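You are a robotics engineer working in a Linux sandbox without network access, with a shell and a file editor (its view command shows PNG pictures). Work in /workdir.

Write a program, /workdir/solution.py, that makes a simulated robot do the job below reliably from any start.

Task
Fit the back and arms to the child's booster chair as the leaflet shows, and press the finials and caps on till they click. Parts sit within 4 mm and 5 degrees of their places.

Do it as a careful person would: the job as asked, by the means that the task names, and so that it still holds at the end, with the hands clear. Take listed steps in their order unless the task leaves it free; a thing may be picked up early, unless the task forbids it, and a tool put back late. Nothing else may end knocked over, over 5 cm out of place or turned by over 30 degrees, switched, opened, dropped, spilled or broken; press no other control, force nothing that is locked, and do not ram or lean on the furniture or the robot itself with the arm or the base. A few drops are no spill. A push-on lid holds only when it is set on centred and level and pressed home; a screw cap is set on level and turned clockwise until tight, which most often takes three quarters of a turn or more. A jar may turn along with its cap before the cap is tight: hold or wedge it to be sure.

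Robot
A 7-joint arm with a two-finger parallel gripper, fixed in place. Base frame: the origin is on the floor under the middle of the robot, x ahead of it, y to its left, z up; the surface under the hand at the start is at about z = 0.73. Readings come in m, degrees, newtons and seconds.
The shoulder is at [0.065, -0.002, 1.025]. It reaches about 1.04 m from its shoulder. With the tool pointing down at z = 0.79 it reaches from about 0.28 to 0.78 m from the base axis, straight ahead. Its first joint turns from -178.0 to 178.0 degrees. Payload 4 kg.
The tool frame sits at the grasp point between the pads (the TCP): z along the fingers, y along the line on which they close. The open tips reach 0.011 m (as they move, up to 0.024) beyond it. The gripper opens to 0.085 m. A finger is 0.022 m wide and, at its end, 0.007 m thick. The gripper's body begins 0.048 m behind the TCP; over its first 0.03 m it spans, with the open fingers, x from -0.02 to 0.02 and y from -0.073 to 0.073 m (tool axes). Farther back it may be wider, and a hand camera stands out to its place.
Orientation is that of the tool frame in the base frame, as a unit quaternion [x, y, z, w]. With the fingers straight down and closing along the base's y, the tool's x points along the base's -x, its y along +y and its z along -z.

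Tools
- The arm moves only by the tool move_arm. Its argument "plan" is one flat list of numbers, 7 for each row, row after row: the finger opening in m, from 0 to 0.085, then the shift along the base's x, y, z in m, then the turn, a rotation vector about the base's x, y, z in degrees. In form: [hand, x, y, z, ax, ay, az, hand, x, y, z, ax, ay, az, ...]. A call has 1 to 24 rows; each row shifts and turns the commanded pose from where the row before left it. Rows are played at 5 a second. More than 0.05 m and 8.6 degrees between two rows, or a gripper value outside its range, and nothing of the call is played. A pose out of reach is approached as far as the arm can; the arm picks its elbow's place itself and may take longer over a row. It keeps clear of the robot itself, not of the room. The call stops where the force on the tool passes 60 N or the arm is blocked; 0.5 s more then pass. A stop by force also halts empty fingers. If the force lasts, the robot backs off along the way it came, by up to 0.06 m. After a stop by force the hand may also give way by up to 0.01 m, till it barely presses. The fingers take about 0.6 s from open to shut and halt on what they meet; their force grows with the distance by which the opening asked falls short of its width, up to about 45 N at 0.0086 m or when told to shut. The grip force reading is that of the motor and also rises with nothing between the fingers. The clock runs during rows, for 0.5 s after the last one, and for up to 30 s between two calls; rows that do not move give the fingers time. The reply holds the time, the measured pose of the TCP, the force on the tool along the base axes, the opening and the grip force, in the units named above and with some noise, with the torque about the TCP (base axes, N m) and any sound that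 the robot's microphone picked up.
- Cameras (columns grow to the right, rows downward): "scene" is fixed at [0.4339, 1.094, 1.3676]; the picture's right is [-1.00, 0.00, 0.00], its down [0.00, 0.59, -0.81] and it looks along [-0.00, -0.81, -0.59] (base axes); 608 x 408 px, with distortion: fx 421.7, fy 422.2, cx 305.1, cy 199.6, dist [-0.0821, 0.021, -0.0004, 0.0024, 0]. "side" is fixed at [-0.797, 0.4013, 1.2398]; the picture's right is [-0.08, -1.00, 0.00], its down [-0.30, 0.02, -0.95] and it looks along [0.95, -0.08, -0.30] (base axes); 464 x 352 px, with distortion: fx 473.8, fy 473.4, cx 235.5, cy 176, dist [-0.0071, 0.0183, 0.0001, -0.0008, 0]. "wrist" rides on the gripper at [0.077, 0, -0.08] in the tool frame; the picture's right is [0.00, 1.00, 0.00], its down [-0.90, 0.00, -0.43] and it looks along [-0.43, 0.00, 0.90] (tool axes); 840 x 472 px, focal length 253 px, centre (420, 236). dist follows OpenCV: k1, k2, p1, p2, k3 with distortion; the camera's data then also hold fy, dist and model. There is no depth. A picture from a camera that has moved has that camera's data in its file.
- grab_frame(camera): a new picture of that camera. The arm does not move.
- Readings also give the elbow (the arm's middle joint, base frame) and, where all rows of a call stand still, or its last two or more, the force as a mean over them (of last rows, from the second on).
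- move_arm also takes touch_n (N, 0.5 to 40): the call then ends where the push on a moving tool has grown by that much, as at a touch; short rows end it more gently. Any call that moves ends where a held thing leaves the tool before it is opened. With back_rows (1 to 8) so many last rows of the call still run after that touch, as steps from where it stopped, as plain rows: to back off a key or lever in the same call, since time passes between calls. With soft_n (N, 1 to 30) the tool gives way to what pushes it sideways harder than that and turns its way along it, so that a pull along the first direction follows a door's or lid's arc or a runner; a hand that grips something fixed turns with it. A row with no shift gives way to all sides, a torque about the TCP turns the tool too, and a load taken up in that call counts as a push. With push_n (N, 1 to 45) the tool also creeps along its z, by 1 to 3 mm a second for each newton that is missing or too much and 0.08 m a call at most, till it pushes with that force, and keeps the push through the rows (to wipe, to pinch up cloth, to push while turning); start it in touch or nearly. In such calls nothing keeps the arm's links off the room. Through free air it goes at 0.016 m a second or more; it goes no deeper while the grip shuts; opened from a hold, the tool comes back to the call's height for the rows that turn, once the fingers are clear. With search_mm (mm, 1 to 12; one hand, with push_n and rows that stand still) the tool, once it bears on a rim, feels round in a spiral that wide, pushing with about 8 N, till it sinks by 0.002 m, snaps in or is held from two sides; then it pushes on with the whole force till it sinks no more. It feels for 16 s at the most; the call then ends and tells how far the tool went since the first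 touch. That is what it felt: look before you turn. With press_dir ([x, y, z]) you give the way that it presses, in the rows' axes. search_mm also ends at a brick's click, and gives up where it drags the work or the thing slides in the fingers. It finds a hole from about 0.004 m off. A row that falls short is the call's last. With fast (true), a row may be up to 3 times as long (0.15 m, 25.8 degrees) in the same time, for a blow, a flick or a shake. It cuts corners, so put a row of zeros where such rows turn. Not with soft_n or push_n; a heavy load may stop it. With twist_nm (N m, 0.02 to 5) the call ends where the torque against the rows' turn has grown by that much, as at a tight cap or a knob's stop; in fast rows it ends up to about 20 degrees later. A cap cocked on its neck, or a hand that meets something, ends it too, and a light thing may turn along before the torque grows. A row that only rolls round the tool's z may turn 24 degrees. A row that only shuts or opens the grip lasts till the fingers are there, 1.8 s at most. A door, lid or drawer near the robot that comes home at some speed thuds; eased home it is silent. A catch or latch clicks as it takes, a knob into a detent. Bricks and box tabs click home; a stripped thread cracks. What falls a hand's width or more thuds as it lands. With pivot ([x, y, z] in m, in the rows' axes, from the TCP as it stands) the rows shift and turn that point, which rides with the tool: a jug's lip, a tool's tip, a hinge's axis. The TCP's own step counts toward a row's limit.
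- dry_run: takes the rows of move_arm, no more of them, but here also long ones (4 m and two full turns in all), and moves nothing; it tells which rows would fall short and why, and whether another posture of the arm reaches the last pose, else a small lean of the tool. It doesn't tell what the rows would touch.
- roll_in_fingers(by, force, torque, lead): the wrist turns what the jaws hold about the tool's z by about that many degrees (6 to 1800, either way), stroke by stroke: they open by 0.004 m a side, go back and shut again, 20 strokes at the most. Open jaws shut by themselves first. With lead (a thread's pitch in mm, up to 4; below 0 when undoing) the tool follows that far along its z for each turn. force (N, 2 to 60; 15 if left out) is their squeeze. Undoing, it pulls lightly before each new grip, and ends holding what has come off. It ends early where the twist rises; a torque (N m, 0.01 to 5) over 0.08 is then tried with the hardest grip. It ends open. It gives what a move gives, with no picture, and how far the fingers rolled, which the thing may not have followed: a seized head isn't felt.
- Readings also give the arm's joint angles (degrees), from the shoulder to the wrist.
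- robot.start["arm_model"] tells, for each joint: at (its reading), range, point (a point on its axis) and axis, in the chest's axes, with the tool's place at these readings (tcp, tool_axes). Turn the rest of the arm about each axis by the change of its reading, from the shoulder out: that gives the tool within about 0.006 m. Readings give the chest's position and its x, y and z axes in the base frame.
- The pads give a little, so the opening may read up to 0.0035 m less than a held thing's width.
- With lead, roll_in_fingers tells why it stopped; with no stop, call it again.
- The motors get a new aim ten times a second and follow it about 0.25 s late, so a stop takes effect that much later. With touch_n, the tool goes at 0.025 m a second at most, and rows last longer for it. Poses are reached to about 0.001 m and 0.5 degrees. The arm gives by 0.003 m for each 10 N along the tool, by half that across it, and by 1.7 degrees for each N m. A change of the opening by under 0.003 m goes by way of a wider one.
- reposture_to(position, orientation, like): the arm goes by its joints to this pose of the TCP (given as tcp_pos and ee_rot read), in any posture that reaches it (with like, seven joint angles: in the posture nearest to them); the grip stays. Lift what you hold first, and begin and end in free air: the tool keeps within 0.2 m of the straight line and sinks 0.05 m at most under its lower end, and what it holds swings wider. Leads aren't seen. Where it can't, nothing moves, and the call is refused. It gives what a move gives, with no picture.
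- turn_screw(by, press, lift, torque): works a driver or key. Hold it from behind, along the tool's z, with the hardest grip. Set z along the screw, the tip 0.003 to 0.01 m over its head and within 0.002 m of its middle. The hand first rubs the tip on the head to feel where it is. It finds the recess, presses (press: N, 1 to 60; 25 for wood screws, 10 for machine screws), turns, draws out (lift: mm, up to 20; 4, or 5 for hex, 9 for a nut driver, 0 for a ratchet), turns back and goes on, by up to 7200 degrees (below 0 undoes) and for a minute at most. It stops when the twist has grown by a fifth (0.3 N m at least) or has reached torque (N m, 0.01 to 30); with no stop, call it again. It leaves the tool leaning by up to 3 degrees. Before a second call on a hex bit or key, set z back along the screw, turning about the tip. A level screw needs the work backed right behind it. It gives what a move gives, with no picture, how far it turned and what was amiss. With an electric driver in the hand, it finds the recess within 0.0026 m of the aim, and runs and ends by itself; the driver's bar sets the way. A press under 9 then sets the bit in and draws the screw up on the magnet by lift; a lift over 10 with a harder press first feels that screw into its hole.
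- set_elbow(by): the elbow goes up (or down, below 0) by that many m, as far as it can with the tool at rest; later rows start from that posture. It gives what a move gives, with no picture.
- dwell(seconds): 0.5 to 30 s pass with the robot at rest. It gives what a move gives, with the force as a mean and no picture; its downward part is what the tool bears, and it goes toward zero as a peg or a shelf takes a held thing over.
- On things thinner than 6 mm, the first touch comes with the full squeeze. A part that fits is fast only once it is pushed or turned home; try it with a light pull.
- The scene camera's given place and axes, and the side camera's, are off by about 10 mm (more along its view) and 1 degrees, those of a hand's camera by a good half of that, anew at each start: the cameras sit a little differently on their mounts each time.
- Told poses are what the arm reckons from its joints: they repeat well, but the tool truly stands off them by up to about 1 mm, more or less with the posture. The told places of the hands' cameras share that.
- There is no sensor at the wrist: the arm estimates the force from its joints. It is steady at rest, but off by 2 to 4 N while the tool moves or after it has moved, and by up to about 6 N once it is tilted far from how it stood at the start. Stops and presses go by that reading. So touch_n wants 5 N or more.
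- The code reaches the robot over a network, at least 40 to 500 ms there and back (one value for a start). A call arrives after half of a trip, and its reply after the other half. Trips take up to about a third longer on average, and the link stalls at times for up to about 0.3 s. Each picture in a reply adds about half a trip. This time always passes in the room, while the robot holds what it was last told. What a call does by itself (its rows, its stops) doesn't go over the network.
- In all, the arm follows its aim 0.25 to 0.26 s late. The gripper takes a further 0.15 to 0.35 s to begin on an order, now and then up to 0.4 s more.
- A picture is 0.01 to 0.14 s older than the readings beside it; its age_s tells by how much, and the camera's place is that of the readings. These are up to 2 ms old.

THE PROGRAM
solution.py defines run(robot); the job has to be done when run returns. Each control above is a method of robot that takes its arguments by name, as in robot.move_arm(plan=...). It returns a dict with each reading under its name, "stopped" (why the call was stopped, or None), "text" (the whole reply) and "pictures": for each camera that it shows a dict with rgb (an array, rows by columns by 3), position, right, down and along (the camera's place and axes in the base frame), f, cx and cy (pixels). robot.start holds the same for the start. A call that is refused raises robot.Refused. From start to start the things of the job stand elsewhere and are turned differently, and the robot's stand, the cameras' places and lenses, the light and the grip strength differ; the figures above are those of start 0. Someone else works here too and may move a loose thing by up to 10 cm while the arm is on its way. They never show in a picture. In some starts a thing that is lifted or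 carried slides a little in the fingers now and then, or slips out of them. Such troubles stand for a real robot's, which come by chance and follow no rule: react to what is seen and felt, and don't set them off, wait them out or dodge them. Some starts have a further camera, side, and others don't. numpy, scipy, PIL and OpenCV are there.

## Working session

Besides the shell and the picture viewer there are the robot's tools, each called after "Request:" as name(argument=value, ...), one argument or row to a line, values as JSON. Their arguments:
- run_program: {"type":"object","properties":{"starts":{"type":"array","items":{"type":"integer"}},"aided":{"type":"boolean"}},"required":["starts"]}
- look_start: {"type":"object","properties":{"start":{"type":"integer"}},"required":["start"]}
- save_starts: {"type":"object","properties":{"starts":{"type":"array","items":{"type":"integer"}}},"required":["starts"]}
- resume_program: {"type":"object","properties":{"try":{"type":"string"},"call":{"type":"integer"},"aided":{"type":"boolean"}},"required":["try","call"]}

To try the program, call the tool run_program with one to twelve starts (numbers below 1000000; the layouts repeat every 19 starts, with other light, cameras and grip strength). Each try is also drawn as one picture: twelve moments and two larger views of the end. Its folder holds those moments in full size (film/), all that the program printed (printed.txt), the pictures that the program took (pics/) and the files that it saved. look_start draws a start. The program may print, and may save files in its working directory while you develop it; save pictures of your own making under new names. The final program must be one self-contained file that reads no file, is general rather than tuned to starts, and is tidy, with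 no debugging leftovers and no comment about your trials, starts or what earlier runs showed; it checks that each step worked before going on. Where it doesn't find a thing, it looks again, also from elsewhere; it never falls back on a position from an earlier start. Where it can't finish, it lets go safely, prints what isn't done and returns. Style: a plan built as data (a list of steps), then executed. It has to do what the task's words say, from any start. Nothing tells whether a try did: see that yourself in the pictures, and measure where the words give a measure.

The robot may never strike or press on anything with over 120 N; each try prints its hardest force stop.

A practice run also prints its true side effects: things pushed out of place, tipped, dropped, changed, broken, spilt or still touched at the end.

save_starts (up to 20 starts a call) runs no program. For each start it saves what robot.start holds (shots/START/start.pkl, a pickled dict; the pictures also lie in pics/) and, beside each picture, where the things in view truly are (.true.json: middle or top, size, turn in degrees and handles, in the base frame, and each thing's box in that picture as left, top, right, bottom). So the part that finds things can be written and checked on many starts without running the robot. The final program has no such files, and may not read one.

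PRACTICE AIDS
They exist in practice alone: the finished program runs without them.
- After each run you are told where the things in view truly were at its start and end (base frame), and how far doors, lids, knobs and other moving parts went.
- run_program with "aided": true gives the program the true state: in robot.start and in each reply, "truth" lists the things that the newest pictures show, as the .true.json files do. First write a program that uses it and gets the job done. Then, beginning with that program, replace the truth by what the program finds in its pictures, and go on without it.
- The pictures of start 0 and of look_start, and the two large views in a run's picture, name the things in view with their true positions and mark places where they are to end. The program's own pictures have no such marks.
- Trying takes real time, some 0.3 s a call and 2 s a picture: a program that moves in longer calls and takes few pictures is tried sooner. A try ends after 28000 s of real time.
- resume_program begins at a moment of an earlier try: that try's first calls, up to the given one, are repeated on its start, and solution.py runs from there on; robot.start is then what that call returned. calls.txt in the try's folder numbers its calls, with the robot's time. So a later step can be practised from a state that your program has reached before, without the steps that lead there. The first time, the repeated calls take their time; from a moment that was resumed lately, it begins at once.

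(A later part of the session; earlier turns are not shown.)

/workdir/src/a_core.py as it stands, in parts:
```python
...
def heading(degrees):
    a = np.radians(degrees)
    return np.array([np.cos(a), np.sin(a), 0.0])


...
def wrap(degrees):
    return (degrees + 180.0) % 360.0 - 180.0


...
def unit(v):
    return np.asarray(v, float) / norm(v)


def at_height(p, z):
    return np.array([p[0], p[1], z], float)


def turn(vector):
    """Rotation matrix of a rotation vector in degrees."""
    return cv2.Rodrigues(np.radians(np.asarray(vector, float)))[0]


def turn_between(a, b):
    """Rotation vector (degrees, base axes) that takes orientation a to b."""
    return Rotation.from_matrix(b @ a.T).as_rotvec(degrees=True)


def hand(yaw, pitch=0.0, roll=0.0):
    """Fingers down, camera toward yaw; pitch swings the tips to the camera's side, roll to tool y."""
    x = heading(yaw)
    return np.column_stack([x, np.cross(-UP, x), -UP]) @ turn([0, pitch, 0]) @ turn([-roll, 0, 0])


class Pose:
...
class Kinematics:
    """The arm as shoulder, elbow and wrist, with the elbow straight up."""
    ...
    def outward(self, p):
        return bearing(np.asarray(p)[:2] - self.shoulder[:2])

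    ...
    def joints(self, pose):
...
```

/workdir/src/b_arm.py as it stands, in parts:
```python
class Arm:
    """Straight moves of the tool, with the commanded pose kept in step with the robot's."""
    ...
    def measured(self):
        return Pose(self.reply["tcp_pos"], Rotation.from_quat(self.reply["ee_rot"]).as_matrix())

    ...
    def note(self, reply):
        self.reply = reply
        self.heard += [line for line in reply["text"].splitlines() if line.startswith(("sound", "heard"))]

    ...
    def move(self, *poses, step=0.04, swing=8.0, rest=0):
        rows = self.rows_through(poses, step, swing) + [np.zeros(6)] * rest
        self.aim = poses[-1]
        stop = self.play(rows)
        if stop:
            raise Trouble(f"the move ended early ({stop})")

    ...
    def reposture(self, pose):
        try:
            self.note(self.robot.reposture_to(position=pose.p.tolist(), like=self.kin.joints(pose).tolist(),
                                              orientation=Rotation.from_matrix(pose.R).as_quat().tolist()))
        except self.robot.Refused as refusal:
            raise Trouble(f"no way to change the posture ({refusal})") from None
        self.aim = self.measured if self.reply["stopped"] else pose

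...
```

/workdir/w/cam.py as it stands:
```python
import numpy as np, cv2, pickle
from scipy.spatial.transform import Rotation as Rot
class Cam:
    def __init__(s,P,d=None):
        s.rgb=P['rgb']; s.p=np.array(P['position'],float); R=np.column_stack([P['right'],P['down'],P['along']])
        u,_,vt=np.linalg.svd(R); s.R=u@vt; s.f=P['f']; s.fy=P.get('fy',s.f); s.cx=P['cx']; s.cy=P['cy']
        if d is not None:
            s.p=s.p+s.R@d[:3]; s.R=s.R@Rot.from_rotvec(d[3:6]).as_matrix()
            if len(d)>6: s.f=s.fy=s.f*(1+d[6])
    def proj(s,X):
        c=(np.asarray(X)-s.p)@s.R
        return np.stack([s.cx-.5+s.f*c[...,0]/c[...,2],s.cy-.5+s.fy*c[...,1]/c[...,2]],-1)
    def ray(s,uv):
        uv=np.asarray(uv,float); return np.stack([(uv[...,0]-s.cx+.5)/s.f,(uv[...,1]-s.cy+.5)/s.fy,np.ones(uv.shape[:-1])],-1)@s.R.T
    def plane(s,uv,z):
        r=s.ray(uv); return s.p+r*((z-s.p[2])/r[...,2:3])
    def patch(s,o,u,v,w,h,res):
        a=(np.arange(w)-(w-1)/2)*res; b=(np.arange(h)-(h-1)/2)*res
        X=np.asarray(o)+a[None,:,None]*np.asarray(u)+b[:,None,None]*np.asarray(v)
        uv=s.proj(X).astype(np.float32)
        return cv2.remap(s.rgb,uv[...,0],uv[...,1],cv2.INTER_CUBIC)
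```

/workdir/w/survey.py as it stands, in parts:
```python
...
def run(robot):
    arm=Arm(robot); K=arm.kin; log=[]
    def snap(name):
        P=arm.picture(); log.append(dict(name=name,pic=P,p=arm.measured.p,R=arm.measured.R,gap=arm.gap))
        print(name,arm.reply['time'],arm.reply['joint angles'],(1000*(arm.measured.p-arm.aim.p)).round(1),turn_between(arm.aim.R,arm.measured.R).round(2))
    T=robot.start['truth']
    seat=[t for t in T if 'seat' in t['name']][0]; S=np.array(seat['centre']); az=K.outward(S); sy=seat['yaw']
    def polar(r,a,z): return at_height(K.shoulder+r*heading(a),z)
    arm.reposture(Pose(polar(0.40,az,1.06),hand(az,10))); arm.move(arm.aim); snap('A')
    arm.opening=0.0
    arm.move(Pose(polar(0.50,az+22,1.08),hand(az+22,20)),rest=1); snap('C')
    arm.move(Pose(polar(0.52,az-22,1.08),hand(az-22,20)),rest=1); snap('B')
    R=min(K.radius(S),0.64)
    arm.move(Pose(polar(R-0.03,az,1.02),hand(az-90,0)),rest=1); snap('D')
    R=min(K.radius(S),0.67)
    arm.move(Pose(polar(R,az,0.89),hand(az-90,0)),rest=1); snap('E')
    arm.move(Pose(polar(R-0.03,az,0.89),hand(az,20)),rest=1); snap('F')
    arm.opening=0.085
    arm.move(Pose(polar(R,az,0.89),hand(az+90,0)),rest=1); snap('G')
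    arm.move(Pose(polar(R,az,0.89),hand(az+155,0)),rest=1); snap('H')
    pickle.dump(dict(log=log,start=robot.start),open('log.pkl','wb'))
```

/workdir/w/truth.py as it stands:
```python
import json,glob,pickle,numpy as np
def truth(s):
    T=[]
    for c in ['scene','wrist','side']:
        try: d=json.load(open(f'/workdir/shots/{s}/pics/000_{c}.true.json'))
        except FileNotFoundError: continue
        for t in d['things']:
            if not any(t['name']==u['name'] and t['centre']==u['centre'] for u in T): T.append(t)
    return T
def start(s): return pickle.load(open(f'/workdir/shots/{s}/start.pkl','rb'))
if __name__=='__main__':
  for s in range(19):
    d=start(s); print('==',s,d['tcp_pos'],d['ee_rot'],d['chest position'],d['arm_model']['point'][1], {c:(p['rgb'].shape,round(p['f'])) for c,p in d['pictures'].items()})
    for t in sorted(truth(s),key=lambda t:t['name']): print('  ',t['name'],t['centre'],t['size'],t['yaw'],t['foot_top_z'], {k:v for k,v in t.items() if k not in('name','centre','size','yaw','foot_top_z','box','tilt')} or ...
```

```bash
cd /workdir; python3 - <<'E'
import sys; sys.path.insert(0,'w'); sys.path.insert(0,'src')
from truth import *
from cam import *
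from a_core import *
for s in range(19):
    d=start(s); K=Kinematics(d); P=Pose(d['tcp_pos'],Rotation.from_quat(d['ee_rot']).as_matrix())
    print(s,d['joint angles'],d['elbow'],K.joints(P).round(0),d['pictures']['scene']['position'].round(2))
# pole: planes through picture lines
A=[]
def ray(s,uv):
    P=start(s)['pictures']['scene']; c=Cam(P)
    q=cv2.undistortPoints(np.array([[uv]],float),np.array([[P['f'],0,P['cx']],[0,P['fy'],P['cy']],[0,0,1]]),P['dist'])[0,0]
    return c.p,c.R@np.r_[q,1]
L={0:[(487,180),(540,5)],1:[(440,340),(600,75)],10:[(490,190),(550,5)],16:[(603,265),(608,250)],6:[(472,350),(570,5)]}
for z in [0.9,1.2,1.45]:
    M=[];b=[]
    for s in [0,1,10,6]:
        p,r1=ray(s,L[s][0]); _,r2=ray(s,L[s][1]); n=unit(np.cross(r1,r2)); M.append(n[:2]); b.append(n@p-n[2]*z)
    print(z,np.linalg.lstsq(np.array(M),np.array(b),rcond=None)[:2])
E
```

```text
0 [63.3, 18.5, -0.3, 91.0, 0.1, 70.6, 116.4] [0.1251, 0.1171, 1.424] [ 64.  18.   0.  91.   0.  71. 116.] [0.43 1.09 1.37]
1 [-14.7, 17.2, -52.4, 83.7, 13.6, 85.8, 142.5] [0.1741, -0.038, 1.428] [ 24.  11.   0.  85.   0.  84. 156.] [-0.26  0.54  1.59]
2 [33.7, 14.8, -4.7, 78.3, 1.1, 87.0, 141.7] [0.1521, 0.0551, 1.4319] [ 37.  15.   0.  78.  -0.  87. 143.] [-0.17  0.46  1.61]
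3 [-27.5, 22.6, -64.5, 80.3, 20.3, 89.5, 144.7] [0.1939, -0.0799, 1.416] [ 15.  12.   0.  82.  -0.  86. 165.] [-0.11  0.52  1.63]
4 [22.7, 27.5, -15.7, 77.4, 7.4, 76.1, 141.5] [0.2401, 0.0689, 1.3992] [ 33.  26.   0.  78.   0.  76. 147.] [-0.52  0.85  1.52]
5 [91.7, 21.7, -1.1, 83.5, 0.4, 74.9, 87.1] [0.061, 0.1551, 1.416] [93. 22.  0. 84.  0. 75. 87.] [-0.65  0.82  1.61]
6 [72.1, 5.6, -0.2, 90.2, 0.0, 84.2, 107.7] [0.078, 0.0371, 1.4439] [ 73.   6.   0.  90.   0.  84. 108.] [-0.61  0.67  1.57]
7 [-30.3, 25.3, -70.9, 80.3, 23.9, 90.8, 141.6] [0.2059, -0.096, 1.408] [ 15.  12.   0.  82.   0.  86. 165.] [0.32 0.64 1.45]
8 [-49.1, 27.6, -84.4, 86.3, 27.7, 90.6, 145.5] [0.1761, -0.1501, 1.4011] [  5.   8.   0.  88.   0.  84. 175.] [-0.28  0.64  1.41]
9 [-20.3, 23.5, -61.3, 88.1, 20.8, 80.7, 137.6] [0.21, -0.0649, 1.413] [ 22.  13.   0.  90.   0.  77. 158.] [-0.4   0.68  1.8 ]
10 [72.4, 19.1, -0.4, 87.8, 0.1, 73.2, 107.2] [0.107, 0.13, 1.4222] [ 73.  19.   0.  88.   0.  73. 107.] [0.38 1.11 1.45]
11 [87.2, 19.9, -2.8, 88.2, 1.0, 71.8, 89.8] [0.0719, 0.1431, 1.4199] [89. 20.  0. 88.  0. 72. 91.] [-0.26  0.73  1.5 ]
12 [-130.2, -23.9, -83.1, 102.4, -23.9, 81.5, -128.5] [0.1651, 0.142, 1.407] [ -18.    2.    0.  104.    0.   74. -162.] [-0.03  0.72  1.61]
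13 [121.9, -43.0, 85.8, 96.6, 43.1, 87.9, 140.6] [0.219, -0.2339, 1.337] [  -4.   14.    0.   95.   -0.   71. -175.] [-0.3   0.42  1.38]
14 [73.6, 19.8, 0.4, 89.5, -0.1, 70.8, 106.8] [0.105, 0.1349, 1.421] [ 74.  20.   0.  89.   0.  71. 106.] [0.2  0.89 1.53]
15 [61.6, 18.4, -0.3, 91.4, 0.1, 70.1, 118.1] [0.128, 0.114, 1.4239] [ 62.  18.   0.  91.  -0.  70. 118.] [-0.05  1.17  1.78]
16 [62.0, 17.6, -0.3, 88.7, 0.2, 73.8, 117.7] [0.1239, 0.11, 1.4259] [ 62.  18.   0.  89.   0.  74. 118.] [0.2  0.99 1.45]
17 [42.2, 43.8, 87.1, 94.1, -43.9, 85.0, -131.5] [0.2869, 0.1902, 1.324] [  -5.   21.    0.   92.    0.   67. -175.] [0.16 0.62 1.42]
18 [81.8, 18.9, 0.0, 76.1, 0.0, 85.0, 98.1] [0.0848, 0.1338, 1.4233] [82. 19.  0. 76.  0. 85. 98.] [0.54 0.95 1.56]
0.9 (array([-0.06142774,  0.18173296]), array([0.00049909]))
1.2 (array([-0.05947877,  0.18803448]), array([0.00024824]))
1.45 (array([-0.05785463,  0.19328574]), array([0.00027743]))
```

```bash
cd /workdir; cat > w/t.py <<'E'
def run(robot):
    arm=Arm(robot); K=arm.kin
    def say(n): print(n,arm.reply['time'],arm.reply['tcp_pos'],arm.reply['joint angles'],arm.reply['elbow'],arm.reply['stopped'],[l for l in arm.reply['text'].split('\n') if ':' not in l or l.startswith(('elbow r','out'))])
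    def polar(r,a,z): return at_height(K.shoulder+r*heading(a),z)
    az=K.outward(arm.aim.p)
    say('start')
    yaw=arm.aim.yaw; j7=arm.reply['joint angles'][6]
    tgt=az+np.sign(j7)*60
    d=(yaw-tgt)%360 if j7>0 else -((tgt-yaw)%360)
    arm.move(*[Pose(polar(0.36,az,1.06) if k>1 else arm.aim.p,hand(yaw-d*k/4)) for k in range(1,5)]); say('turned')
    arm.note(robot.set_elbow(by=0.15)); say('elbow')
    P=Pose(polar(0.36,az,1.06),hand(az))
    arm.reposture(P); say('rep')
    arm.move(Pose(polar(0.4,48,1.06),hand(48,10))); say('A')
E
cat src/a_core.py src/b_arm.py w/t.py > solution.py
```

```text
(no output)
```

Request:
run_program(
  starts=[12,13],
)

```text
start 12: the program crashed; ended at 3 s after 1 calls; force stops 1, the hardest at 74 N; side effects: none; picture: runs/009_start12/film.png
truly, at the start (base frame, m): booster chair seat middle [0.431, 0.424, 0.759], turned -121.0 degrees; chair back post middle [0.662, 0.314, 0.844], turned -44.0 degrees; chair back post middle [0.627, 0.347, 0.844], turned -44.0 degrees; chair arm post middle [0.523, 0.17, 0.795], turned -44.0 degrees; chair arm post middle [0.488, 0.203, 0.795], turned -44.0 degrees; chair spindle middle [0.627, 0.278, 0.826], turned -44.0 degrees; chair spindle middle [0.593, 0.311, 0.826], turned -44.0 degrees; chair spindle middle [0.592, 0.242, 0.826], turned -44.0 degrees; chair spindle middle [0.558, 0.275, 0.826], turned -44.0 degrees; chair spindle middle [0.558, 0.206, 0.826], turned -44.0 degrees; chair armrest middle [0.656, 0.509, 0.736], turned -122.0 degrees; chair armrest middle [0.384, 0.662, 0.736], turned 151.0 degrees; red crest rail middle [0.689, 0.253, 0.747], turned -141.0 degrees; red chair finial middle [0.189, 0.517, 0.741], turned -54.0 degrees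; red chair finial middle [0.203, 0.443, 0.741], turned -40.0 degrees; dark armrest cap middle [0.358, 0.237, 0.738], turned 51.0 degrees
truly, at the end (base frame, m): booster chair seat middle [0.431, 0.424, 0.759], turned -121.0 degrees; chair back post middle [0.662, 0.314, 0.844], turned -44.0 degrees; chair back post middle [0.627, 0.347, 0.844], turned -44.0 degrees; chair arm post middle [0.523, 0.17, 0.795], turned -44.0 degrees; chair arm post middle [0.488, 0.203, 0.795], turned -44.0 degrees; chair spindle middle [0.627, 0.278, 0.826], turned -44.0 degrees; chair spindle middle [0.593, 0.311, 0.826], turned -44.0 degrees; chair spindle middle [0.592, 0.242, 0.826], turned -44.0 degrees; chair spindle middle [0.558, 0.275, 0.826], turned -44.0 degrees; chair spindle middle [0.558, 0.206, 0.826], turned -44.0 degrees; chair armrest middle [0.656, 0.509, 0.736], turned -122.0 degrees; chair armrest middle [0.384, 0.662, 0.736], turned 151.0 degrees; red crest rail middle [0.689, 0.253, 0.747], turned -141.0 degrees; red chair finial middle [0.189, 0.517, 0.741], turned -54.0 degrees; red chair finial middle [0.203, 0.443, 0.741], turned -40.0 degrees; dark armrest cap middle [0.358, 0.237, 0.738], turned 51.0 degrees
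start 0.0 [0.3626, -0.0972, 1.0479] [-130.2, -23.9, -83.1, 102.4, -23.9, 81.5, -128.5] [0.1651, 0.142, 1.407] None []
Traceback (most recent call last):
  File "solution.py", line 229, in run
    arm.move(*[Pose(polar(0.36,az,1.06) if k>1 else arm.aim.p,hand(yaw-d*k/4)) for k in range(1,5)]); say('turned')
    ~~~~~~~~^^^^^^^^^^^^^^^^^^^^^^^^^^^^^^^^^^^^^^^^^^^^^^^^^^^^^^^^^^^^^^^^^^^^^^^^^^^^^^^^^^^^^^^^
  File "solution.py", line 190, in move
    raise Trouble(f"the move ended early ({stop})")
<run_path>.Trouble: the move ended early (stopped in row 14: the force on the tool passed its limit at 74 N (the readings are from after the stop); the commanded pose is now the measured one)

start 13: the program ran to its end; ended at 15 s after 4 calls; force stops 0; side effects: none; picture: runs/009_start13/film.png
truly, at the start (base frame, m): booster chair seat middle [0.535, 0.451, 0.759], turned 47.0 degrees; chair back post middle [0.637, 0.234, 0.844], turned -48.0 degrees; chair back post middle [0.605, 0.27, 0.844], turned -48.0 degrees; chair arm post middle [0.488, 0.1, 0.795], turned -48.0 degrees; chair arm post middle [0.456, 0.136, 0.795], turned -48.0 degrees; chair spindle middle [0.599, 0.2, 0.826], turned -48.0 degrees; chair spindle middle [0.567, 0.236, 0.826], turned -48.0 degrees; chair spindle middle [0.562, 0.167, 0.826], turned -48.0 degrees; chair spindle middle [0.53, 0.203, 0.826], turned -48.0 degrees; chair spindle middle [0.525, 0.134, 0.826], turned -48.0 degrees; chair armrest middle [0.465, 0.631, 0.736], turned 136.0 degrees; chair armrest middle [0.389, 0.668, 0.736], turned -36.0 degrees; red crest rail middle [0.753, 0.187, 0.747], turned 52.0 degrees; red chair finial middle [0.594, 0.079, 0.741], turned 140.0 degrees; red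 chair finial middle [0.327, 0.329, 0.741], turned -106.0 degrees; dark armrest cap middle [0.647, 0.326, 0.738], turned 67.0 degrees
truly, at the end (base frame, m): booster chair seat middle [0.535, 0.451, 0.759], turned 47.0 degrees; chair back post middle [0.637, 0.234, 0.844], turned -48.0 degrees; chair back post middle [0.605, 0.27, 0.844], turned -48.0 degrees; chair arm post middle [0.488, 0.1, 0.795], turned -48.0 degrees; chair arm post middle [0.456, 0.136, 0.795], turned -48.0 degrees; chair spindle middle [0.599, 0.2, 0.826], turned -48.0 degrees; chair spindle middle [0.567, 0.236, 0.826], turned -48.0 degrees; chair spindle middle [0.562, 0.167, 0.826], turned -48.0 degrees; chair spindle middle [0.53, 0.203, 0.826], turned -48.0 degrees; chair spindle middle [0.525, 0.134, 0.826], turned -48.0 degrees; chair armrest middle [0.465, 0.631, 0.736], turned 136.0 degrees; chair armrest middle [0.389, 0.668, 0.736], turned -36.0 degrees; red crest rail middle [0.753, 0.187, 0.747], turned 52.0 degrees; red chair finial middle [0.594, 0.079, 0.741], turned 140.0 degrees; red chair finial middle [0.327, 0.329, 0.741], turned -106.0 degrees; dark armrest cap middle [0.647, 0.326, 0.738], turned 67.0 degrees
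start 0.0 [0.4593, -0.0306, 1.0207] [121.9, -43.0, 85.8, 96.6, 43.1, 87.9, 140.6] [0.219, -0.2339, 1.337] None []
turned 3.8 [0.4187, -0.0265, 1.0598] [117.5, -13.9, 111.3, 97.5, 13.3, 77.9, 47.2] [0.1161, -0.0778, 1.4348] None []
elbow 5.3 [0.4186, -0.0268, 1.0597] [127.4, -9.9, 126.9, 97.3, 8.2, 76.9, 53.7] [0.1129, -0.0441, 1.44] None ['out of reach, approached as far as the arm can: row 1']
rep 12.0 [0.4193, -0.0276, 1.0598] [-2.8, 7.3, 2.1, 96.0, -0.2, 76.6, 0.6] [0.114, -0.0078, 1.442] None []
A 15.3 [0.3286, 0.2974, 1.0603] [26.1, 6.9, -24.2, 98.2, 3.4, 65.4, -3.2] [0.106, 0.0159, 1.4431] None []
```

```bash
cd /workdir; cat >> src/b_arm.py <<'E'

    def around(self, outward, radius, z):
        return at_height(self.kin.shoulder + radius * heading(outward), z)

    def tidy_up(self, outward):
        """Draws the hand in, swings it to that side and only there unwinds the joints."""
        now = self.kin.outward(self.aim.p)
        self.move(Pose(self.around(now, 0.33, 1.07), self.aim.R))
        self.note(self.robot.set_elbow(by=0.15))
        self.aim = self.measured
        first = self.aim.R
        self.move(*[Pose(self.around(now + a, 0.33, 1.07), turn([0, 0, a]) @ first)
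                    for a in np.linspace(0, wrap(outward - now), 6)[1:]])
        self.reposture(Pose(self.around(outward, 0.33, 1.07), hand(outward)))
E
python3 - <<'E'
s=open('/workdir/w/survey.py').read()
s=s.replace("        print(name,arm.reply['time'],arm.reply['joint angles'],(1000*(arm.measured.p-arm.aim.p)).round(1),turn_between(arm.aim.R,arm.measured.R).round(2))\n","        if name=='A': print(arm.reply['time'],arm.reply['joint angles'])\n")
s=s.replace("arm.reposture(Pose(polar(0.40,az,1.06),hand(az,10))); arm.move(arm.aim); snap('A')","arm.tidy_up(az); arm.opening=0.085; arm.move(Pose(polar(0.40,az,1.06),hand(az,10)),rest=1); snap('A')")
open('/workdir/w/survey.py','w').write(s)
E
cat src/a_core.py src/b_arm.py w/survey.py > solution.py
```

```text
(no output)
```

Request:
run_program(
  starts=[12,13,7,8,9,11,14,15,16,2],
  aided=true,
)

```text
start 12: the program ran to its end; ended at 39 s after 20 calls; force stops 0; side effects: none; picture: runs/010_start12/film.png
truly, at the start (base frame, m): booster chair seat middle [0.431, 0.424, 0.759], turned -121.0 degrees; chair back post middle [0.662, 0.314, 0.844], turned -44.0 degrees; chair back post middle [0.627, 0.347, 0.844], turned -44.0 degrees; chair arm post middle [0.523, 0.17, 0.795], turned -44.0 degrees; chair arm post middle [0.488, 0.203, 0.795], turned -44.0 degrees; chair spindle middle [0.627, 0.278, 0.826], turned -44.0 degrees; chair spindle middle [0.593, 0.311, 0.826], turned -44.0 degrees; chair spindle middle [0.592, 0.242, 0.826], turned -44.0 degrees; chair spindle middle [0.558, 0.275, 0.826], turned -44.0 degrees; chair spindle middle [0.558, 0.206, 0.826], turned -44.0 degrees; chair armrest middle [0.656, 0.509, 0.736], turned -122.0 degrees; chair armrest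 middle [0.384, 0.662, 0.736], turned 151.0 degrees; red crest rail middle [0.689, 0.253, 0.747], turned -141.0 degrees; red chair finial middle [0.189, 0.517, 0.741], turned -54.0 degrees; red chair finial middle [0.203, 0.443, 0.741], turned -40.0 degrees; dark armrest cap middle [0.358, 0.237, 0.738], turned 51.0 degrees
truly, at the end (base frame, m): booster chair seat middle [0.431, 0.424, 0.759], turned -121.0 degrees; chair back post middle [0.662, 0.314, 0.844], turned -44.0 degrees; chair back post middle [0.627, 0.347, 0.844], turned -44.0 degrees; chair arm post middle [0.523, 0.17, 0.795], turned -44.0 degrees; chair arm post middle [0.488, 0.203, 0.795], turned -44.0 degrees; chair spindle middle [0.627, 0.278, 0.826], turned -44.0 degrees; chair spindle middle [0.593, 0.311, 0.826], turned -44.0 degrees; chair spindle middle [0.592, 0.242, 0.826], turned -44.0 degrees; chair spindle middle [0.558, 0.275, 0.826], turned -44.0 degrees; chair spindle middle [0.558, 0.206, 0.826], turned -44.0 degrees; chair armrest middle [0.656, 0.509, 0.736], turned -122.0 degrees; chair armrest middle [0.384, 0.662, 0.736], turned 151.0 degrees; red crest rail middle [0.689, 0.253, 0.747], turned -141.0 degrees; red chair finial middle [0.189, 0.517, 0.741], turned -54.0 degrees; red chair finial middle [0.203, 0.443, 0.741], turned -40.0 degrees; dark armrest cap middle [0.358, 0.237, 0.738], turned 51.0 degrees
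16.4 [45.1, 5.9, -3.7, 98.6, 0.2, 65.7, 0.1]

start 13: the program ran to its end; ended at 38 s after 20 calls; force stops 0; side effects: none; picture: runs/010_start13/film.png
truly, at the start (base frame, m): booster chair seat middle [0.535, 0.451, 0.759], turned 47.0 degrees; chair back post middle [0.637, 0.234, 0.844], turned -48.0 degrees; chair back post middle [0.605, 0.27, 0.844], turned -48.0 degrees; chair arm post middle [0.488, 0.1, 0.795], turned -48.0 degrees; chair arm post middle [0.456, 0.136, 0.795], turned -48.0 degrees; chair spindle middle [0.599, 0.2, 0.826], turned -48.0 degrees; chair spindle middle [0.567, 0.236, 0.826], turned -48.0 degrees; chair spindle middle [0.562, 0.167, 0.826], turned -48.0 degrees; chair spindle middle [0.53, 0.203, 0.826], turned -48.0 degrees; chair spindle middle [0.525, 0.134, 0.826], turned -48.0 degrees; chair armrest middle [0.465, 0.631, 0.736], turned 136.0 degrees; chair armrest middle [0.389, 0.668, 0.736], turned -36.0 degrees; red crest rail middle [0.753, 0.187, 0.747], turned 52.0 degrees; red chair finial middle [0.594, 0.079, 0.741], turned 140.0 degrees; red chair finial middle [0.327, 0.329, 0.741], turned -106.0 degrees; dark armrest cap middle [0.647, 0.326, 0.738], turned 67.0 degrees
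truly, at the end (base frame, m): booster chair seat middle [0.535, 0.451, 0.759], turned 47.0 degrees; chair back post middle [0.637, 0.234, 0.844], turned -48.0 degrees; chair back post middle [0.605, 0.27, 0.844], turned -48.0 degrees; chair arm post middle [0.488, 0.1, 0.795], turned -48.0 degrees; chair arm post middle [0.456, 0.136, 0.795], turned -48.0 degrees; chair spindle middle [0.599, 0.2, 0.826], turned -48.0 degrees; chair spindle middle [0.567, 0.236, 0.826], turned -48.0 degrees; chair spindle middle [0.562, 0.167, 0.826], turned -48.0 degrees; chair spindle middle [0.53, 0.203, 0.826], turned -48.0 degrees; chair spindle middle [0.525, 0.134, 0.826], turned -48.0 degrees; chair armrest middle [0.465, 0.631, 0.736], turned 136.0 degrees; chair armrest middle [0.389, 0.668, 0.736], turned -36.0 degrees; red crest rail middle [0.753, 0.187, 0.747], turned 52.0 degrees; red chair finial middle [0.594, 0.079, 0.741], turned 140.0 degrees; red chair finial middle [0.327, 0.329, 0.741], turned -106.0 degrees; dark armrest cap middle [0.647, 0.326, 0.738], turned 67.0 degrees
16.2 [45.7, 5.7, 2.9, 98.8, -0.7, 65.6, 1.0]

start 7: the program ran to its end; ended at 32 s after 20 calls; force stops 0; side effects: none; picture: runs/010_start7/film.png
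truly, at the start (base frame, m): booster chair seat middle [0.711, 0.098, 0.759], turned -91.0 degrees; chair back post middle [0.785, -0.119, 0.844], turned -74.0 degrees; chair back post middle [0.771, -0.073, 0.844], turned -74.0 degrees; chair arm post middle [0.593, -0.175, 0.795], turned -74.0 degrees; chair arm post middle [0.579, -0.129, 0.795], turned -74.0 degrees; chair spindle middle [0.737, -0.133, 0.826], turned -74.0 degrees; chair spindle middle [0.723, -0.087, 0.826], turned -74.0 degrees; chair spindle middle [0.689, -0.147, 0.826], turned -74.0 degrees; chair spindle middle [0.675, -0.101, 0.826], turned -74.0 degrees; chair spindle middle [0.641, -0.161, 0.826], turned -74.0 degrees; chair armrest middle [0.777, 0.274, 0.736], turned -82.0 degrees; chair armrest middle [0.698, 0.355, 0.736], turned -83.0 degrees; red crest rail middle [0.649, -0.241, 0.747], turned -6.0 degrees; red chair finial middle [0.546, 0.075, 0.741], turned -172.0 degrees; red chair finial middle [0.513, 0.266, 0.741], turned -114.0 degrees; dark armrest cap middle [0.495, -0.042, 0.738], turned 122.0 degrees
truly, at the end (base frame, m): booster chair seat middle [0.711, 0.098, 0.759], turned -91.0 degrees; chair back post middle [0.785, -0.119, 0.844], turned -74.0 degrees; chair back post middle [0.771, -0.073, 0.844], turned -74.0 degrees; chair arm post middle [0.593, -0.175, 0.795], turned -74.0 degrees; chair arm post middle [0.579, -0.129, 0.795], turned -74.0 degrees; chair spindle middle [0.737, -0.133, 0.826], turned -74.0 degrees; chair spindle middle [0.723, -0.087, 0.826], turned -74.0 degrees; chair spindle middle [0.689, -0.147, 0.826], turned -74.0 degrees; chair spindle middle [0.675, -0.101, 0.826], turned -74.0 degrees; chair spindle middle [0.641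, -0.161, 0.826], turned -74.0 degrees; chair armrest middle [0.777, 0.274, 0.736], turned -82.0 degrees; chair armrest middle [0.698, 0.355, 0.736], turned -83.0 degrees; red crest rail middle [0.649, -0.241, 0.747], turned -6.0 degrees; red chair finial middle [0.546, 0.075, 0.741], turned -172.0 degrees; red chair finial middle [0.513, 0.266, 0.741], turned -114.0 degrees; dark armrest cap middle [0.495, -0.042, 0.738], turned 122.0 degrees
13.4 [7.3, 5.9, -1.2, 98.4, 0.2, 65.9, 0.0]

start 8: the program ran to its end; ended at 43 s after 20 calls; force stops 0; side effects: none; picture: runs/010_start8/film.png
truly, at the start (base frame, m): booster chair seat middle [0.374, 0.442, 0.759], turned -45.0 degrees; chair back post middle [0.623, 0.361, 0.844], turned -44.0 degrees; chair back post middle [0.589, 0.395, 0.844], turned -44.0 degrees; chair arm post middle [0.483, 0.218, 0.795], turned -44.0 degrees; chair arm post middle [0.449, 0.252, 0.795], turned -44.0 degrees; chair spindle middle [0.588, 0.326, 0.826], turned -44.0 degrees; chair spindle middle [0.554, 0.359, 0.826], turned -44.0 degrees; chair spindle middle [0.553, 0.29, 0.826], turned -44.0 degrees; chair spindle middle [0.519, 0.323, 0.826], turned -44.0 degrees; chair spindle middle [0.518, 0.254, 0.826], turned -44.0 degrees; chair armrest middle [0.537, 0.533, 0.736], turned -147.0 degrees; chair armrest middle [0.343, 0.746, 0.736], turned -47.0 degrees; red crest rail middle [0.611, 0.24, 0.747], turned 33.0 degrees; red chair finial middle [0.13, 0.545, 0.741], turned 91.0 degrees; red chair finial middle [0.177, 0.37, 0.741], turned 151.0 degrees; dark armrest cap middle [0.212, 0.537, 0.738], turned 18.0 degrees
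truly, at the end (base frame, m): booster chair seat middle [0.374, 0.442, 0.759], turned -45.0 degrees; chair back post middle [0.623, 0.361, 0.844], turned -44.0 degrees; chair back post middle [0.589, 0.395, 0.844], turned -44.0 degrees; chair arm post middle [0.483, 0.218, 0.795], turned -44.0 degrees; chair arm post middle [0.449, 0.252, 0.795], turned -44.0 degrees; chair spindle middle [0.588, 0.326, 0.826], turned -44.0 degrees; chair spindle middle [0.554, 0.359, 0.826], turned -44.0 degrees; chair spindle middle [0.553, 0.29, 0.826], turned -44.0 degrees; chair spindle middle [0.519, 0.323, 0.826], turned -44.0 degrees; chair spindle middle [0.518, 0.254, 0.826], turned -44.0 degrees; chair armrest middle [0.537, 0.533, 0.736], turned -147.0 degrees; chair armrest middle [0.343, 0.746, 0.736], turned -47.0 degrees; red crest rail middle [0.611, 0.24, 0.747], turned 33.0 degrees; red chair finial middle [0.13, 0.545, 0.741], turned 91.0 degrees; red chair finial middle [0.177, 0.37, 0.741], turned 151.0 degrees; dark armrest cap middle [0.212, 0.537, 0.738], turned 18.0 degrees
18.6 [53.0, 6.0, -1.5, 98.4, 0.1, 66.0, 0.0]

start 9: the program ran to its end; ended at 35 s after 20 calls; force stops 0; side effects: none; picture: runs/010_start9/film.png
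truly, at the start (base frame, m): booster chair seat middle [0.415, 0.397, 0.759], turned -43.0 degrees; chair back post middle [0.627, 0.268, 0.844], turned -45.0 degrees; chair back post middle [0.594, 0.302, 0.844], turned -45.0 degrees; chair arm post middle [0.485, 0.127, 0.795], turned -45.0 degrees; chair arm post middle [0.451, 0.162, 0.795], turned -45.0 degrees; chair spindle middle [0.592, 0.233, 0.826], turned -45.0 degrees; chair spindle middle [0.558, 0.267, 0.826], turned -45.0 degrees; chair spindle middle [0.556, 0.198, 0.826], turned -45.0 degrees; chair spindle middle [0.522, 0.232, 0.826], turned -45.0 degrees; chair spindle middle [0.521, 0.162, 0.826], turned -45.0 degrees; chair armrest middle [0.376, 0.621, 0.736], turned -54.0 degrees; chair armrest middle [0.238, 0.607, 0.736], turned -47.0 degrees; red crest rail middle [0.712, 0.219, 0.747], turned 41.0 degrees; red chair finial middle [0.122, 0.454, 0.741], turned 143.0 degrees; red chair finial middle [0.596, 0.463, 0.741], turned -124.0 degrees; dark armrest cap middle [0.211, 0.485, 0.738], turned 87.0 degrees
truly, at the end (base frame, m): booster chair seat middle [0.415, 0.397, 0.759], turned -43.0 degrees; chair back post middle [0.627, 0.268, 0.844], turned -45.0 degrees; chair back post middle [0.594, 0.302, 0.844], turned -45.0 degrees; chair arm post middle [0.485, 0.127, 0.795], turned -45.0 degrees; chair arm post middle [0.451, 0.162, 0.795], turned -45.0 degrees; chair spindle middle [0.592, 0.233, 0.826], turned -45.0 degrees; chair spindle middle [0.558, 0.267, 0.826], turned -45.0 degrees; chair spindle middle [0.556, 0.198, 0.826], turned -45.0 degrees; chair spindle middle [0.522, 0.232, 0.826], turned -45.0 degrees; chair spindle middle [0.521, 0.162, 0.826], turned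 -45.0 degrees; chair armrest middle [0.376, 0.621, 0.736], turned -54.0 degrees; chair armrest middle [0.238, 0.607, 0.736], turned -47.0 degrees; red crest rail middle [0.712, 0.219, 0.747], turned 41.0 degrees; red chair finial middle [0.122, 0.454, 0.741], turned 143.0 degrees; red chair finial middle [0.596, 0.463, 0.741], turned -124.0 degrees; dark armrest cap middle [0.211, 0.485, 0.738], turned 87.0 degrees
15.2 [42.8, 6.0, -5.6, 98.5, 0.5, 65.6, -0.4]

start 11: the program ran to its end; ended at 29 s after 20 calls; force stops 0; side effects: none; picture: runs/010_start11/film.png
truly, at the start (base frame, m): booster chair seat middle [0.308, 0.466, 0.759], turned -45.0 degrees; chair back post middle [0.589, 0.356, 0.844], turned -48.0 degrees; chair back post middle [0.557, 0.392, 0.844], turned -48.0 degrees; chair arm post middle [0.441, 0.222, 0.795], turned -48.0 degrees; chair arm post middle [0.409, 0.258, 0.795], turned -48.0 degrees; chair spindle middle [0.552, 0.323, 0.826], turned -48.0 degrees; chair spindle middle [0.52, 0.358, 0.826], turned -48.0 degrees; chair spindle middle [0.515, 0.289, 0.826], turned -48.0 degrees; chair spindle middle [0.483, 0.325, 0.826], turned -48.0 degrees; chair spindle middle [0.478, 0.256, 0.826], turned -48.0 degrees; chair armrest middle [0.302, 0.696, 0.736], turned -42.0 degrees; chair armrest middle [0.223, 0.732, 0.736], turned -42.0 degrees; red crest rail middle [0.544, 0.552, 0.747], turned -25.0 degrees; red chair finial middle [0.142, 0.583, 0.741], turned 173.0 degrees; red chair finial middle [0.362, 0.619, 0.741], turned 161.0 degrees; dark armrest cap middle [0.179, 0.365, 0.738], turned -118.0 degrees
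truly, at the end (base frame, m): booster chair seat middle [0.308, 0.466, 0.759], turned -45.0 degrees; chair back post middle [0.589, 0.356, 0.844], turned -48.0 degrees; chair back post middle [0.557, 0.392, 0.844], turned -48.0 degrees; chair arm post middle [0.441, 0.222, 0.795], turned -48.0 degrees; chair arm post middle [0.409, 0.258, 0.795], turned -48.0 degrees; chair spindle middle [0.552, 0.323, 0.826], turned -48.0 degrees; chair spindle middle [0.52, 0.358, 0.826], turned -48.0 degrees; chair spindle middle [0.515, 0.289, 0.826], turned -48.0 degrees; chair spindle middle [0.483, 0.325, 0.826], turned -48.0 degrees; chair spindle middle [0.478, 0.256, 0.826], turned -48.0 degrees; chair armrest middle [0.302, 0.696, 0.736], turned -42.0 degrees; chair armrest middle [0.223, 0.732, 0.736], turned -42.0 degrees; red crest rail middle [0.544, 0.552, 0.747], turned -25.0 degrees; red chair finial middle [0.142, 0.583, 0.741], turned 173.0 degrees; red chair finial middle [0.362, 0.619, 0.741], turned 161.0 degrees; dark armrest cap middle [0.179, 0.365, 0.738], turned -118.0 degrees
10.4 [67.7, 5.7, 6.7, 98.8, -0.9, 65.7, 1.1]

start 14: the program ran to its end; ended at 36 s after 20 calls; force stops 0; side effects: none; picture: runs/010_start14/film.png
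truly, at the start (base frame, m): booster chair seat middle [0.401, 0.404, 0.759], turned -44.0 degrees; chair back post middle [0.69, 0.325, 0.844], turned -54.0 degrees; chair back post middle [0.662, 0.364, 0.844], turned -54.0 degrees; chair arm post middle [0.528, 0.208, 0.795], turned -54.0 degrees; chair arm post middle [0.5, 0.247, 0.795], turned -54.0 degrees; chair spindle middle [0.65, 0.296, 0.826], turned -54.0 degrees; chair spindle middle [0.622, 0.335, 0.826], turned -54.0 degrees; chair spindle middle [0.609, 0.267, 0.826], turned -54.0 degrees; chair spindle middle [0.581, 0.306, 0.826], turned -54.0 degrees; chair spindle middle [0.569, 0.237, 0.826], turned -54.0 degrees; chair armrest middle [0.259, 0.576, 0.736], turned 134.0 degrees; chair armrest middle [0.438, 0.659, 0.736], turned -133.0 degrees; red crest rail middle [0.637, 0.171, 0.747], turned -134.0 degrees; red chair finial middle [0.42, 0.158, 0.741], turned 175.0 degrees; red chair finial middle [0.131, 0.439, 0.741], turned 173.0 degrees; dark armrest cap middle [0.485, 0.075, 0.738], turned -179.0 degrees
truly, at the end (base frame, m): booster chair seat middle [0.401, 0.404, 0.759], turned -44.0 degrees; chair back post middle [0.69, 0.325, 0.844], turned -54.0 degrees; chair back post middle [0.662, 0.364, 0.844], turned -54.0 degrees; chair arm post middle [0.528, 0.208, 0.795], turned -54.0 degrees; chair arm post middle [0.5, 0.247, 0.795], turned -54.0 degrees; chair spindle middle [0.65, 0.296, 0.826], turned -54.0 degrees; chair spindle middle [0.622, 0.335, 0.826], turned -54.0 degrees; chair spindle middle [0.609, 0.267, 0.826], turned -54.0 degrees; chair spindle middle [0.581, 0.306, 0.826], turned -54.0 degrees; chair spindle middle [0.569, 0.237, 0.826], turned -54.0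 degrees; chair armrest middle [0.259, 0.576, 0.736], turned 134.0 degrees; chair armrest middle [0.438, 0.659, 0.736], turned -133.0 degrees; red crest rail middle [0.637, 0.171, 0.747], turned -134.0 degrees; red chair finial middle [0.42, 0.158, 0.741], turned 175.0 degrees; red chair finial middle [0.131, 0.439, 0.741], turned 173.0 degrees; dark armrest cap middle [0.485, 0.075, 0.738], turned -179.0 degrees
12.3 [57.8, 5.7, 9.1, 98.9, -1.1, 65.7, 1.3]

start 15: the program ran to its end; ended at 32 s after 20 calls; force stops 0; side effects: none; picture: runs/010_start15/film.png
truly, at the start (base frame, m): booster chair seat middle [0.462, 0.543, 0.759], turned -139.0 degrees; chair back post middle [0.642, 0.373, 0.844], turned -47.0 degrees; chair back post middle [0.61, 0.408, 0.844], turned -47.0 degrees; chair arm post middle [0.495, 0.237, 0.795], turned -47.0 degrees; chair arm post middle [0.463, 0.273, 0.795], turned -47.0 degrees; chair spindle middle [0.606, 0.339, 0.826], turned -47.0 degrees; chair spindle middle [0.573, 0.374, 0.826], turned -47.0 degrees; chair spindle middle [0.569, 0.305, 0.826], turned -47.0 degrees; chair spindle middle [0.536, 0.34, 0.826], turned -47.0 degrees; chair spindle middle [0.532, 0.271, 0.826], turned -47.0 degrees; chair armrest middle [0.406, 0.773, 0.736], turned -45.0 degrees; chair armrest middle [0.237, 0.639, 0.736], turned 133.0 degrees; red crest rail middle [0.644, 0.238, 0.747], turned 47.0 degrees; red chair finial middle [0.275, 0.589, 0.741], turned -86.0 degrees; red chair finial middle [0.357, 0.396, 0.741], turned 96.0 degrees; dark armrest cap middle [0.375, 0.268, 0.738], turned -69.0 degrees
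truly, at the end (base frame, m): booster chair seat middle [0.462, 0.543, 0.759], turned -139.0 degrees; chair back post middle [0.642, 0.373, 0.844], turned -47.0 degrees; chair back post middle [0.61, 0.408, 0.844], turned -47.0 degrees; chair arm post middle [0.495, 0.237, 0.795], turned -47.0 degrees; chair arm post middle [0.463, 0.273, 0.795], turned -47.0 degrees; chair spindle middle [0.606, 0.339, 0.826], turned -47.0 degrees; chair spindle middle [0.573, 0.374, 0.826], turned -47.0 degrees; chair spindle middle [0.569, 0.305, 0.826], turned -47.0 degrees; chair spindle middle [0.536, 0.34, 0.826], turned -47.0 degrees; chair spindle middle [0.532, 0.271, 0.826], turned -47.0 degrees; chair armrest middle [0.406, 0.773, 0.736], turned -45.0 degrees; chair armrest middle [0.237, 0.639, 0.736], turned 133.0 degrees; red crest rail middle [0.644, 0.238, 0.747], turned 47.0 degrees; red chair finial middle [0.275, 0.589, 0.741], turned -86.0 degrees; red chair finial middle [0.357, 0.396, 0.741], turned 96.0 degrees; dark armrest cap middle [0.375, 0.268, 0.738], turned -69.0 degrees
11.8 [56.0, 5.7, 2.9, 98.7, -0.4, 65.6, 0.7]

start 16: the program ran to its end; ended at 31 s after 20 calls; force stops 0; side effects: none; picture: runs/010_start16/film.png
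truly, at the start (base frame, m): booster chair seat middle [0.506, 0.364, 0.759], turned -47.0 degrees; chair back post middle [0.725, 0.26, 0.844], turned -43.0 degrees; chair back post middle [0.69, 0.292, 0.844], turned -43.0 degrees; chair arm post middle [0.589, 0.113, 0.795], turned -43.0 degrees; chair arm post middle [0.553, 0.146, 0.795], turned -43.0 degrees; chair spindle middle [0.691, 0.223, 0.826], turned -43.0 degrees; chair spindle middle [0.656, 0.256, 0.826], turned -43.0 degrees; chair spindle middle [0.657, 0.186, 0.826], turned -43.0 degrees; chair spindle middle [0.621, 0.219, 0.826], turned -43.0 degrees; chair spindle middle [0.623, 0.15, 0.826], turned -43.0 degrees; chair armrest middle [0.528, 0.698, 0.736], turned -46.0 degrees; chair armrest middle [0.641, 0.537, 0.736], turned -148.0 degrees; red crest rail middle [0.711, 0.119, 0.747], turned -138.0 degrees; red chair finial middle [0.301, 0.508, 0.741], turned -84.0 degrees; red chair finial middle [0.363, 0.289, 0.741], turned -1.0 degrees; dark armrest cap middle [0.468, 0.153, 0.738], turned -90.0 degrees
truly, at the end (base frame, m): booster chair seat middle [0.506, 0.364, 0.759], turned -47.0 degrees; chair back post middle [0.725, 0.26, 0.844], turned -43.0 degrees; chair back post middle [0.69, 0.292, 0.844], turned -43.0 degrees; chair arm post middle [0.589, 0.113, 0.795], turned -43.0 degrees; chair arm post middle [0.553, 0.146, 0.795], turned -43.0 degrees; chair spindle middle [0.691, 0.223, 0.826], turned -43.0 degrees; chair spindle middle [0.656, 0.256, 0.826], turned -43.0 degrees; chair spindle middle [0.657, 0.186, 0.826], turned -43.0 degrees; chair spindle middle [0.621, 0.219, 0.826], turned -43.0 degrees; chair spindle middle [0.623, 0.15, 0.826], turned -43.0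 degrees; chair armrest middle [0.528, 0.698, 0.736], turned -46.0 degrees; chair armrest middle [0.641, 0.537, 0.736], turned -148.0 degrees; red crest rail middle [0.711, 0.119, 0.747], turned -138.0 degrees; red chair finial middle [0.301, 0.508, 0.741], turned -84.0 degrees; red chair finial middle [0.363, 0.289, 0.741], turned -1.0 degrees; dark armrest cap middle [0.468, 0.153, 0.738], turned -90.0 degrees
11.7 [47.6, 5.4, 9.6, 99.1, -1.2, 65.5, 1.4]

start 2: the program ran to its end; ended at 37 s after 20 calls; force stops 0; side effects: none; picture: runs/010_start2/film.png
truly, at the start (base frame, m): booster chair seat middle [0.34, 0.482, 0.759], turned -45.0 degrees; chair back post middle [0.574, 0.41, 0.844], turned -44.0 degrees; chair back post middle [0.54, 0.443, 0.844], turned -44.0 degrees; chair arm post middle [0.435, 0.266, 0.795], turned -44.0 degrees; chair arm post middle [0.401, 0.3, 0.795], turned -44.0 degrees; chair spindle middle [0.539, 0.374, 0.826], turned -44.0 degrees; chair spindle middle [0.505, 0.407, 0.826], turned -44.0 degrees; chair spindle middle [0.505, 0.338, 0.826], turned -44.0 degrees; chair spindle middle [0.47, 0.371, 0.826], turned -44.0 degrees; chair spindle middle [0.47, 0.302, 0.826], turned -44.0 degrees; chair armrest middle [0.325, 0.713, 0.736], turned -52.0 degrees; chair armrest middle [0.255, 0.757, 0.736], turned -47.0 degrees; red crest rail middle [0.596, 0.294, 0.747], turned 59.0 degrees; red chair finial middle [0.192, 0.58, 0.741], turned 86.0 degrees; red chair finial middle [0.277, 0.279, 0.741], turned -107.0 degrees; dark armrest cap middle [0.434, 0.638, 0.738], turned -125.0 degrees
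truly, at the end (base frame, m): booster chair seat middle [0.34, 0.482, 0.759], turned -45.0 degrees; chair back post middle [0.574, 0.41, 0.844], turned -44.0 degrees; chair back post middle [0.54, 0.443, 0.844], turned -44.0 degrees; chair arm post middle [0.435, 0.266, 0.795], turned -44.0 degrees; chair arm post middle [0.401, 0.3, 0.795], turned -44.0 degrees; chair spindle middle [0.539, 0.374, 0.826], turned -44.0 degrees; chair spindle middle [0.505, 0.407, 0.826], turned -44.0 degrees; chair spindle middle [0.505, 0.338, 0.826], turned -44.0 degrees; chair spindle middle [0.47, 0.371, 0.826], turned -44.0 degrees; chair spindle middle [0.47, 0.302, 0.826], turned -44.0 degrees; chair armrest middle [0.325, 0.713, 0.736], turned -52.0 degrees; chair armrest middle [0.255, 0.757, 0.736], turned -47.0 degrees; red crest rail middle [0.596, 0.294, 0.747], turned 59.0 degrees; red chair finial middle [0.192, 0.58, 0.741], turned 86.0 degrees; red chair finial middle [0.277, 0.279, 0.741], turned -107.0 degrees; dark armrest cap middle [0.434, 0.638, 0.738], turned -125.0 degrees
13.7 [57.0, 6.0, -2.9, 98.5, 0.4, 65.7, -0.2]
```

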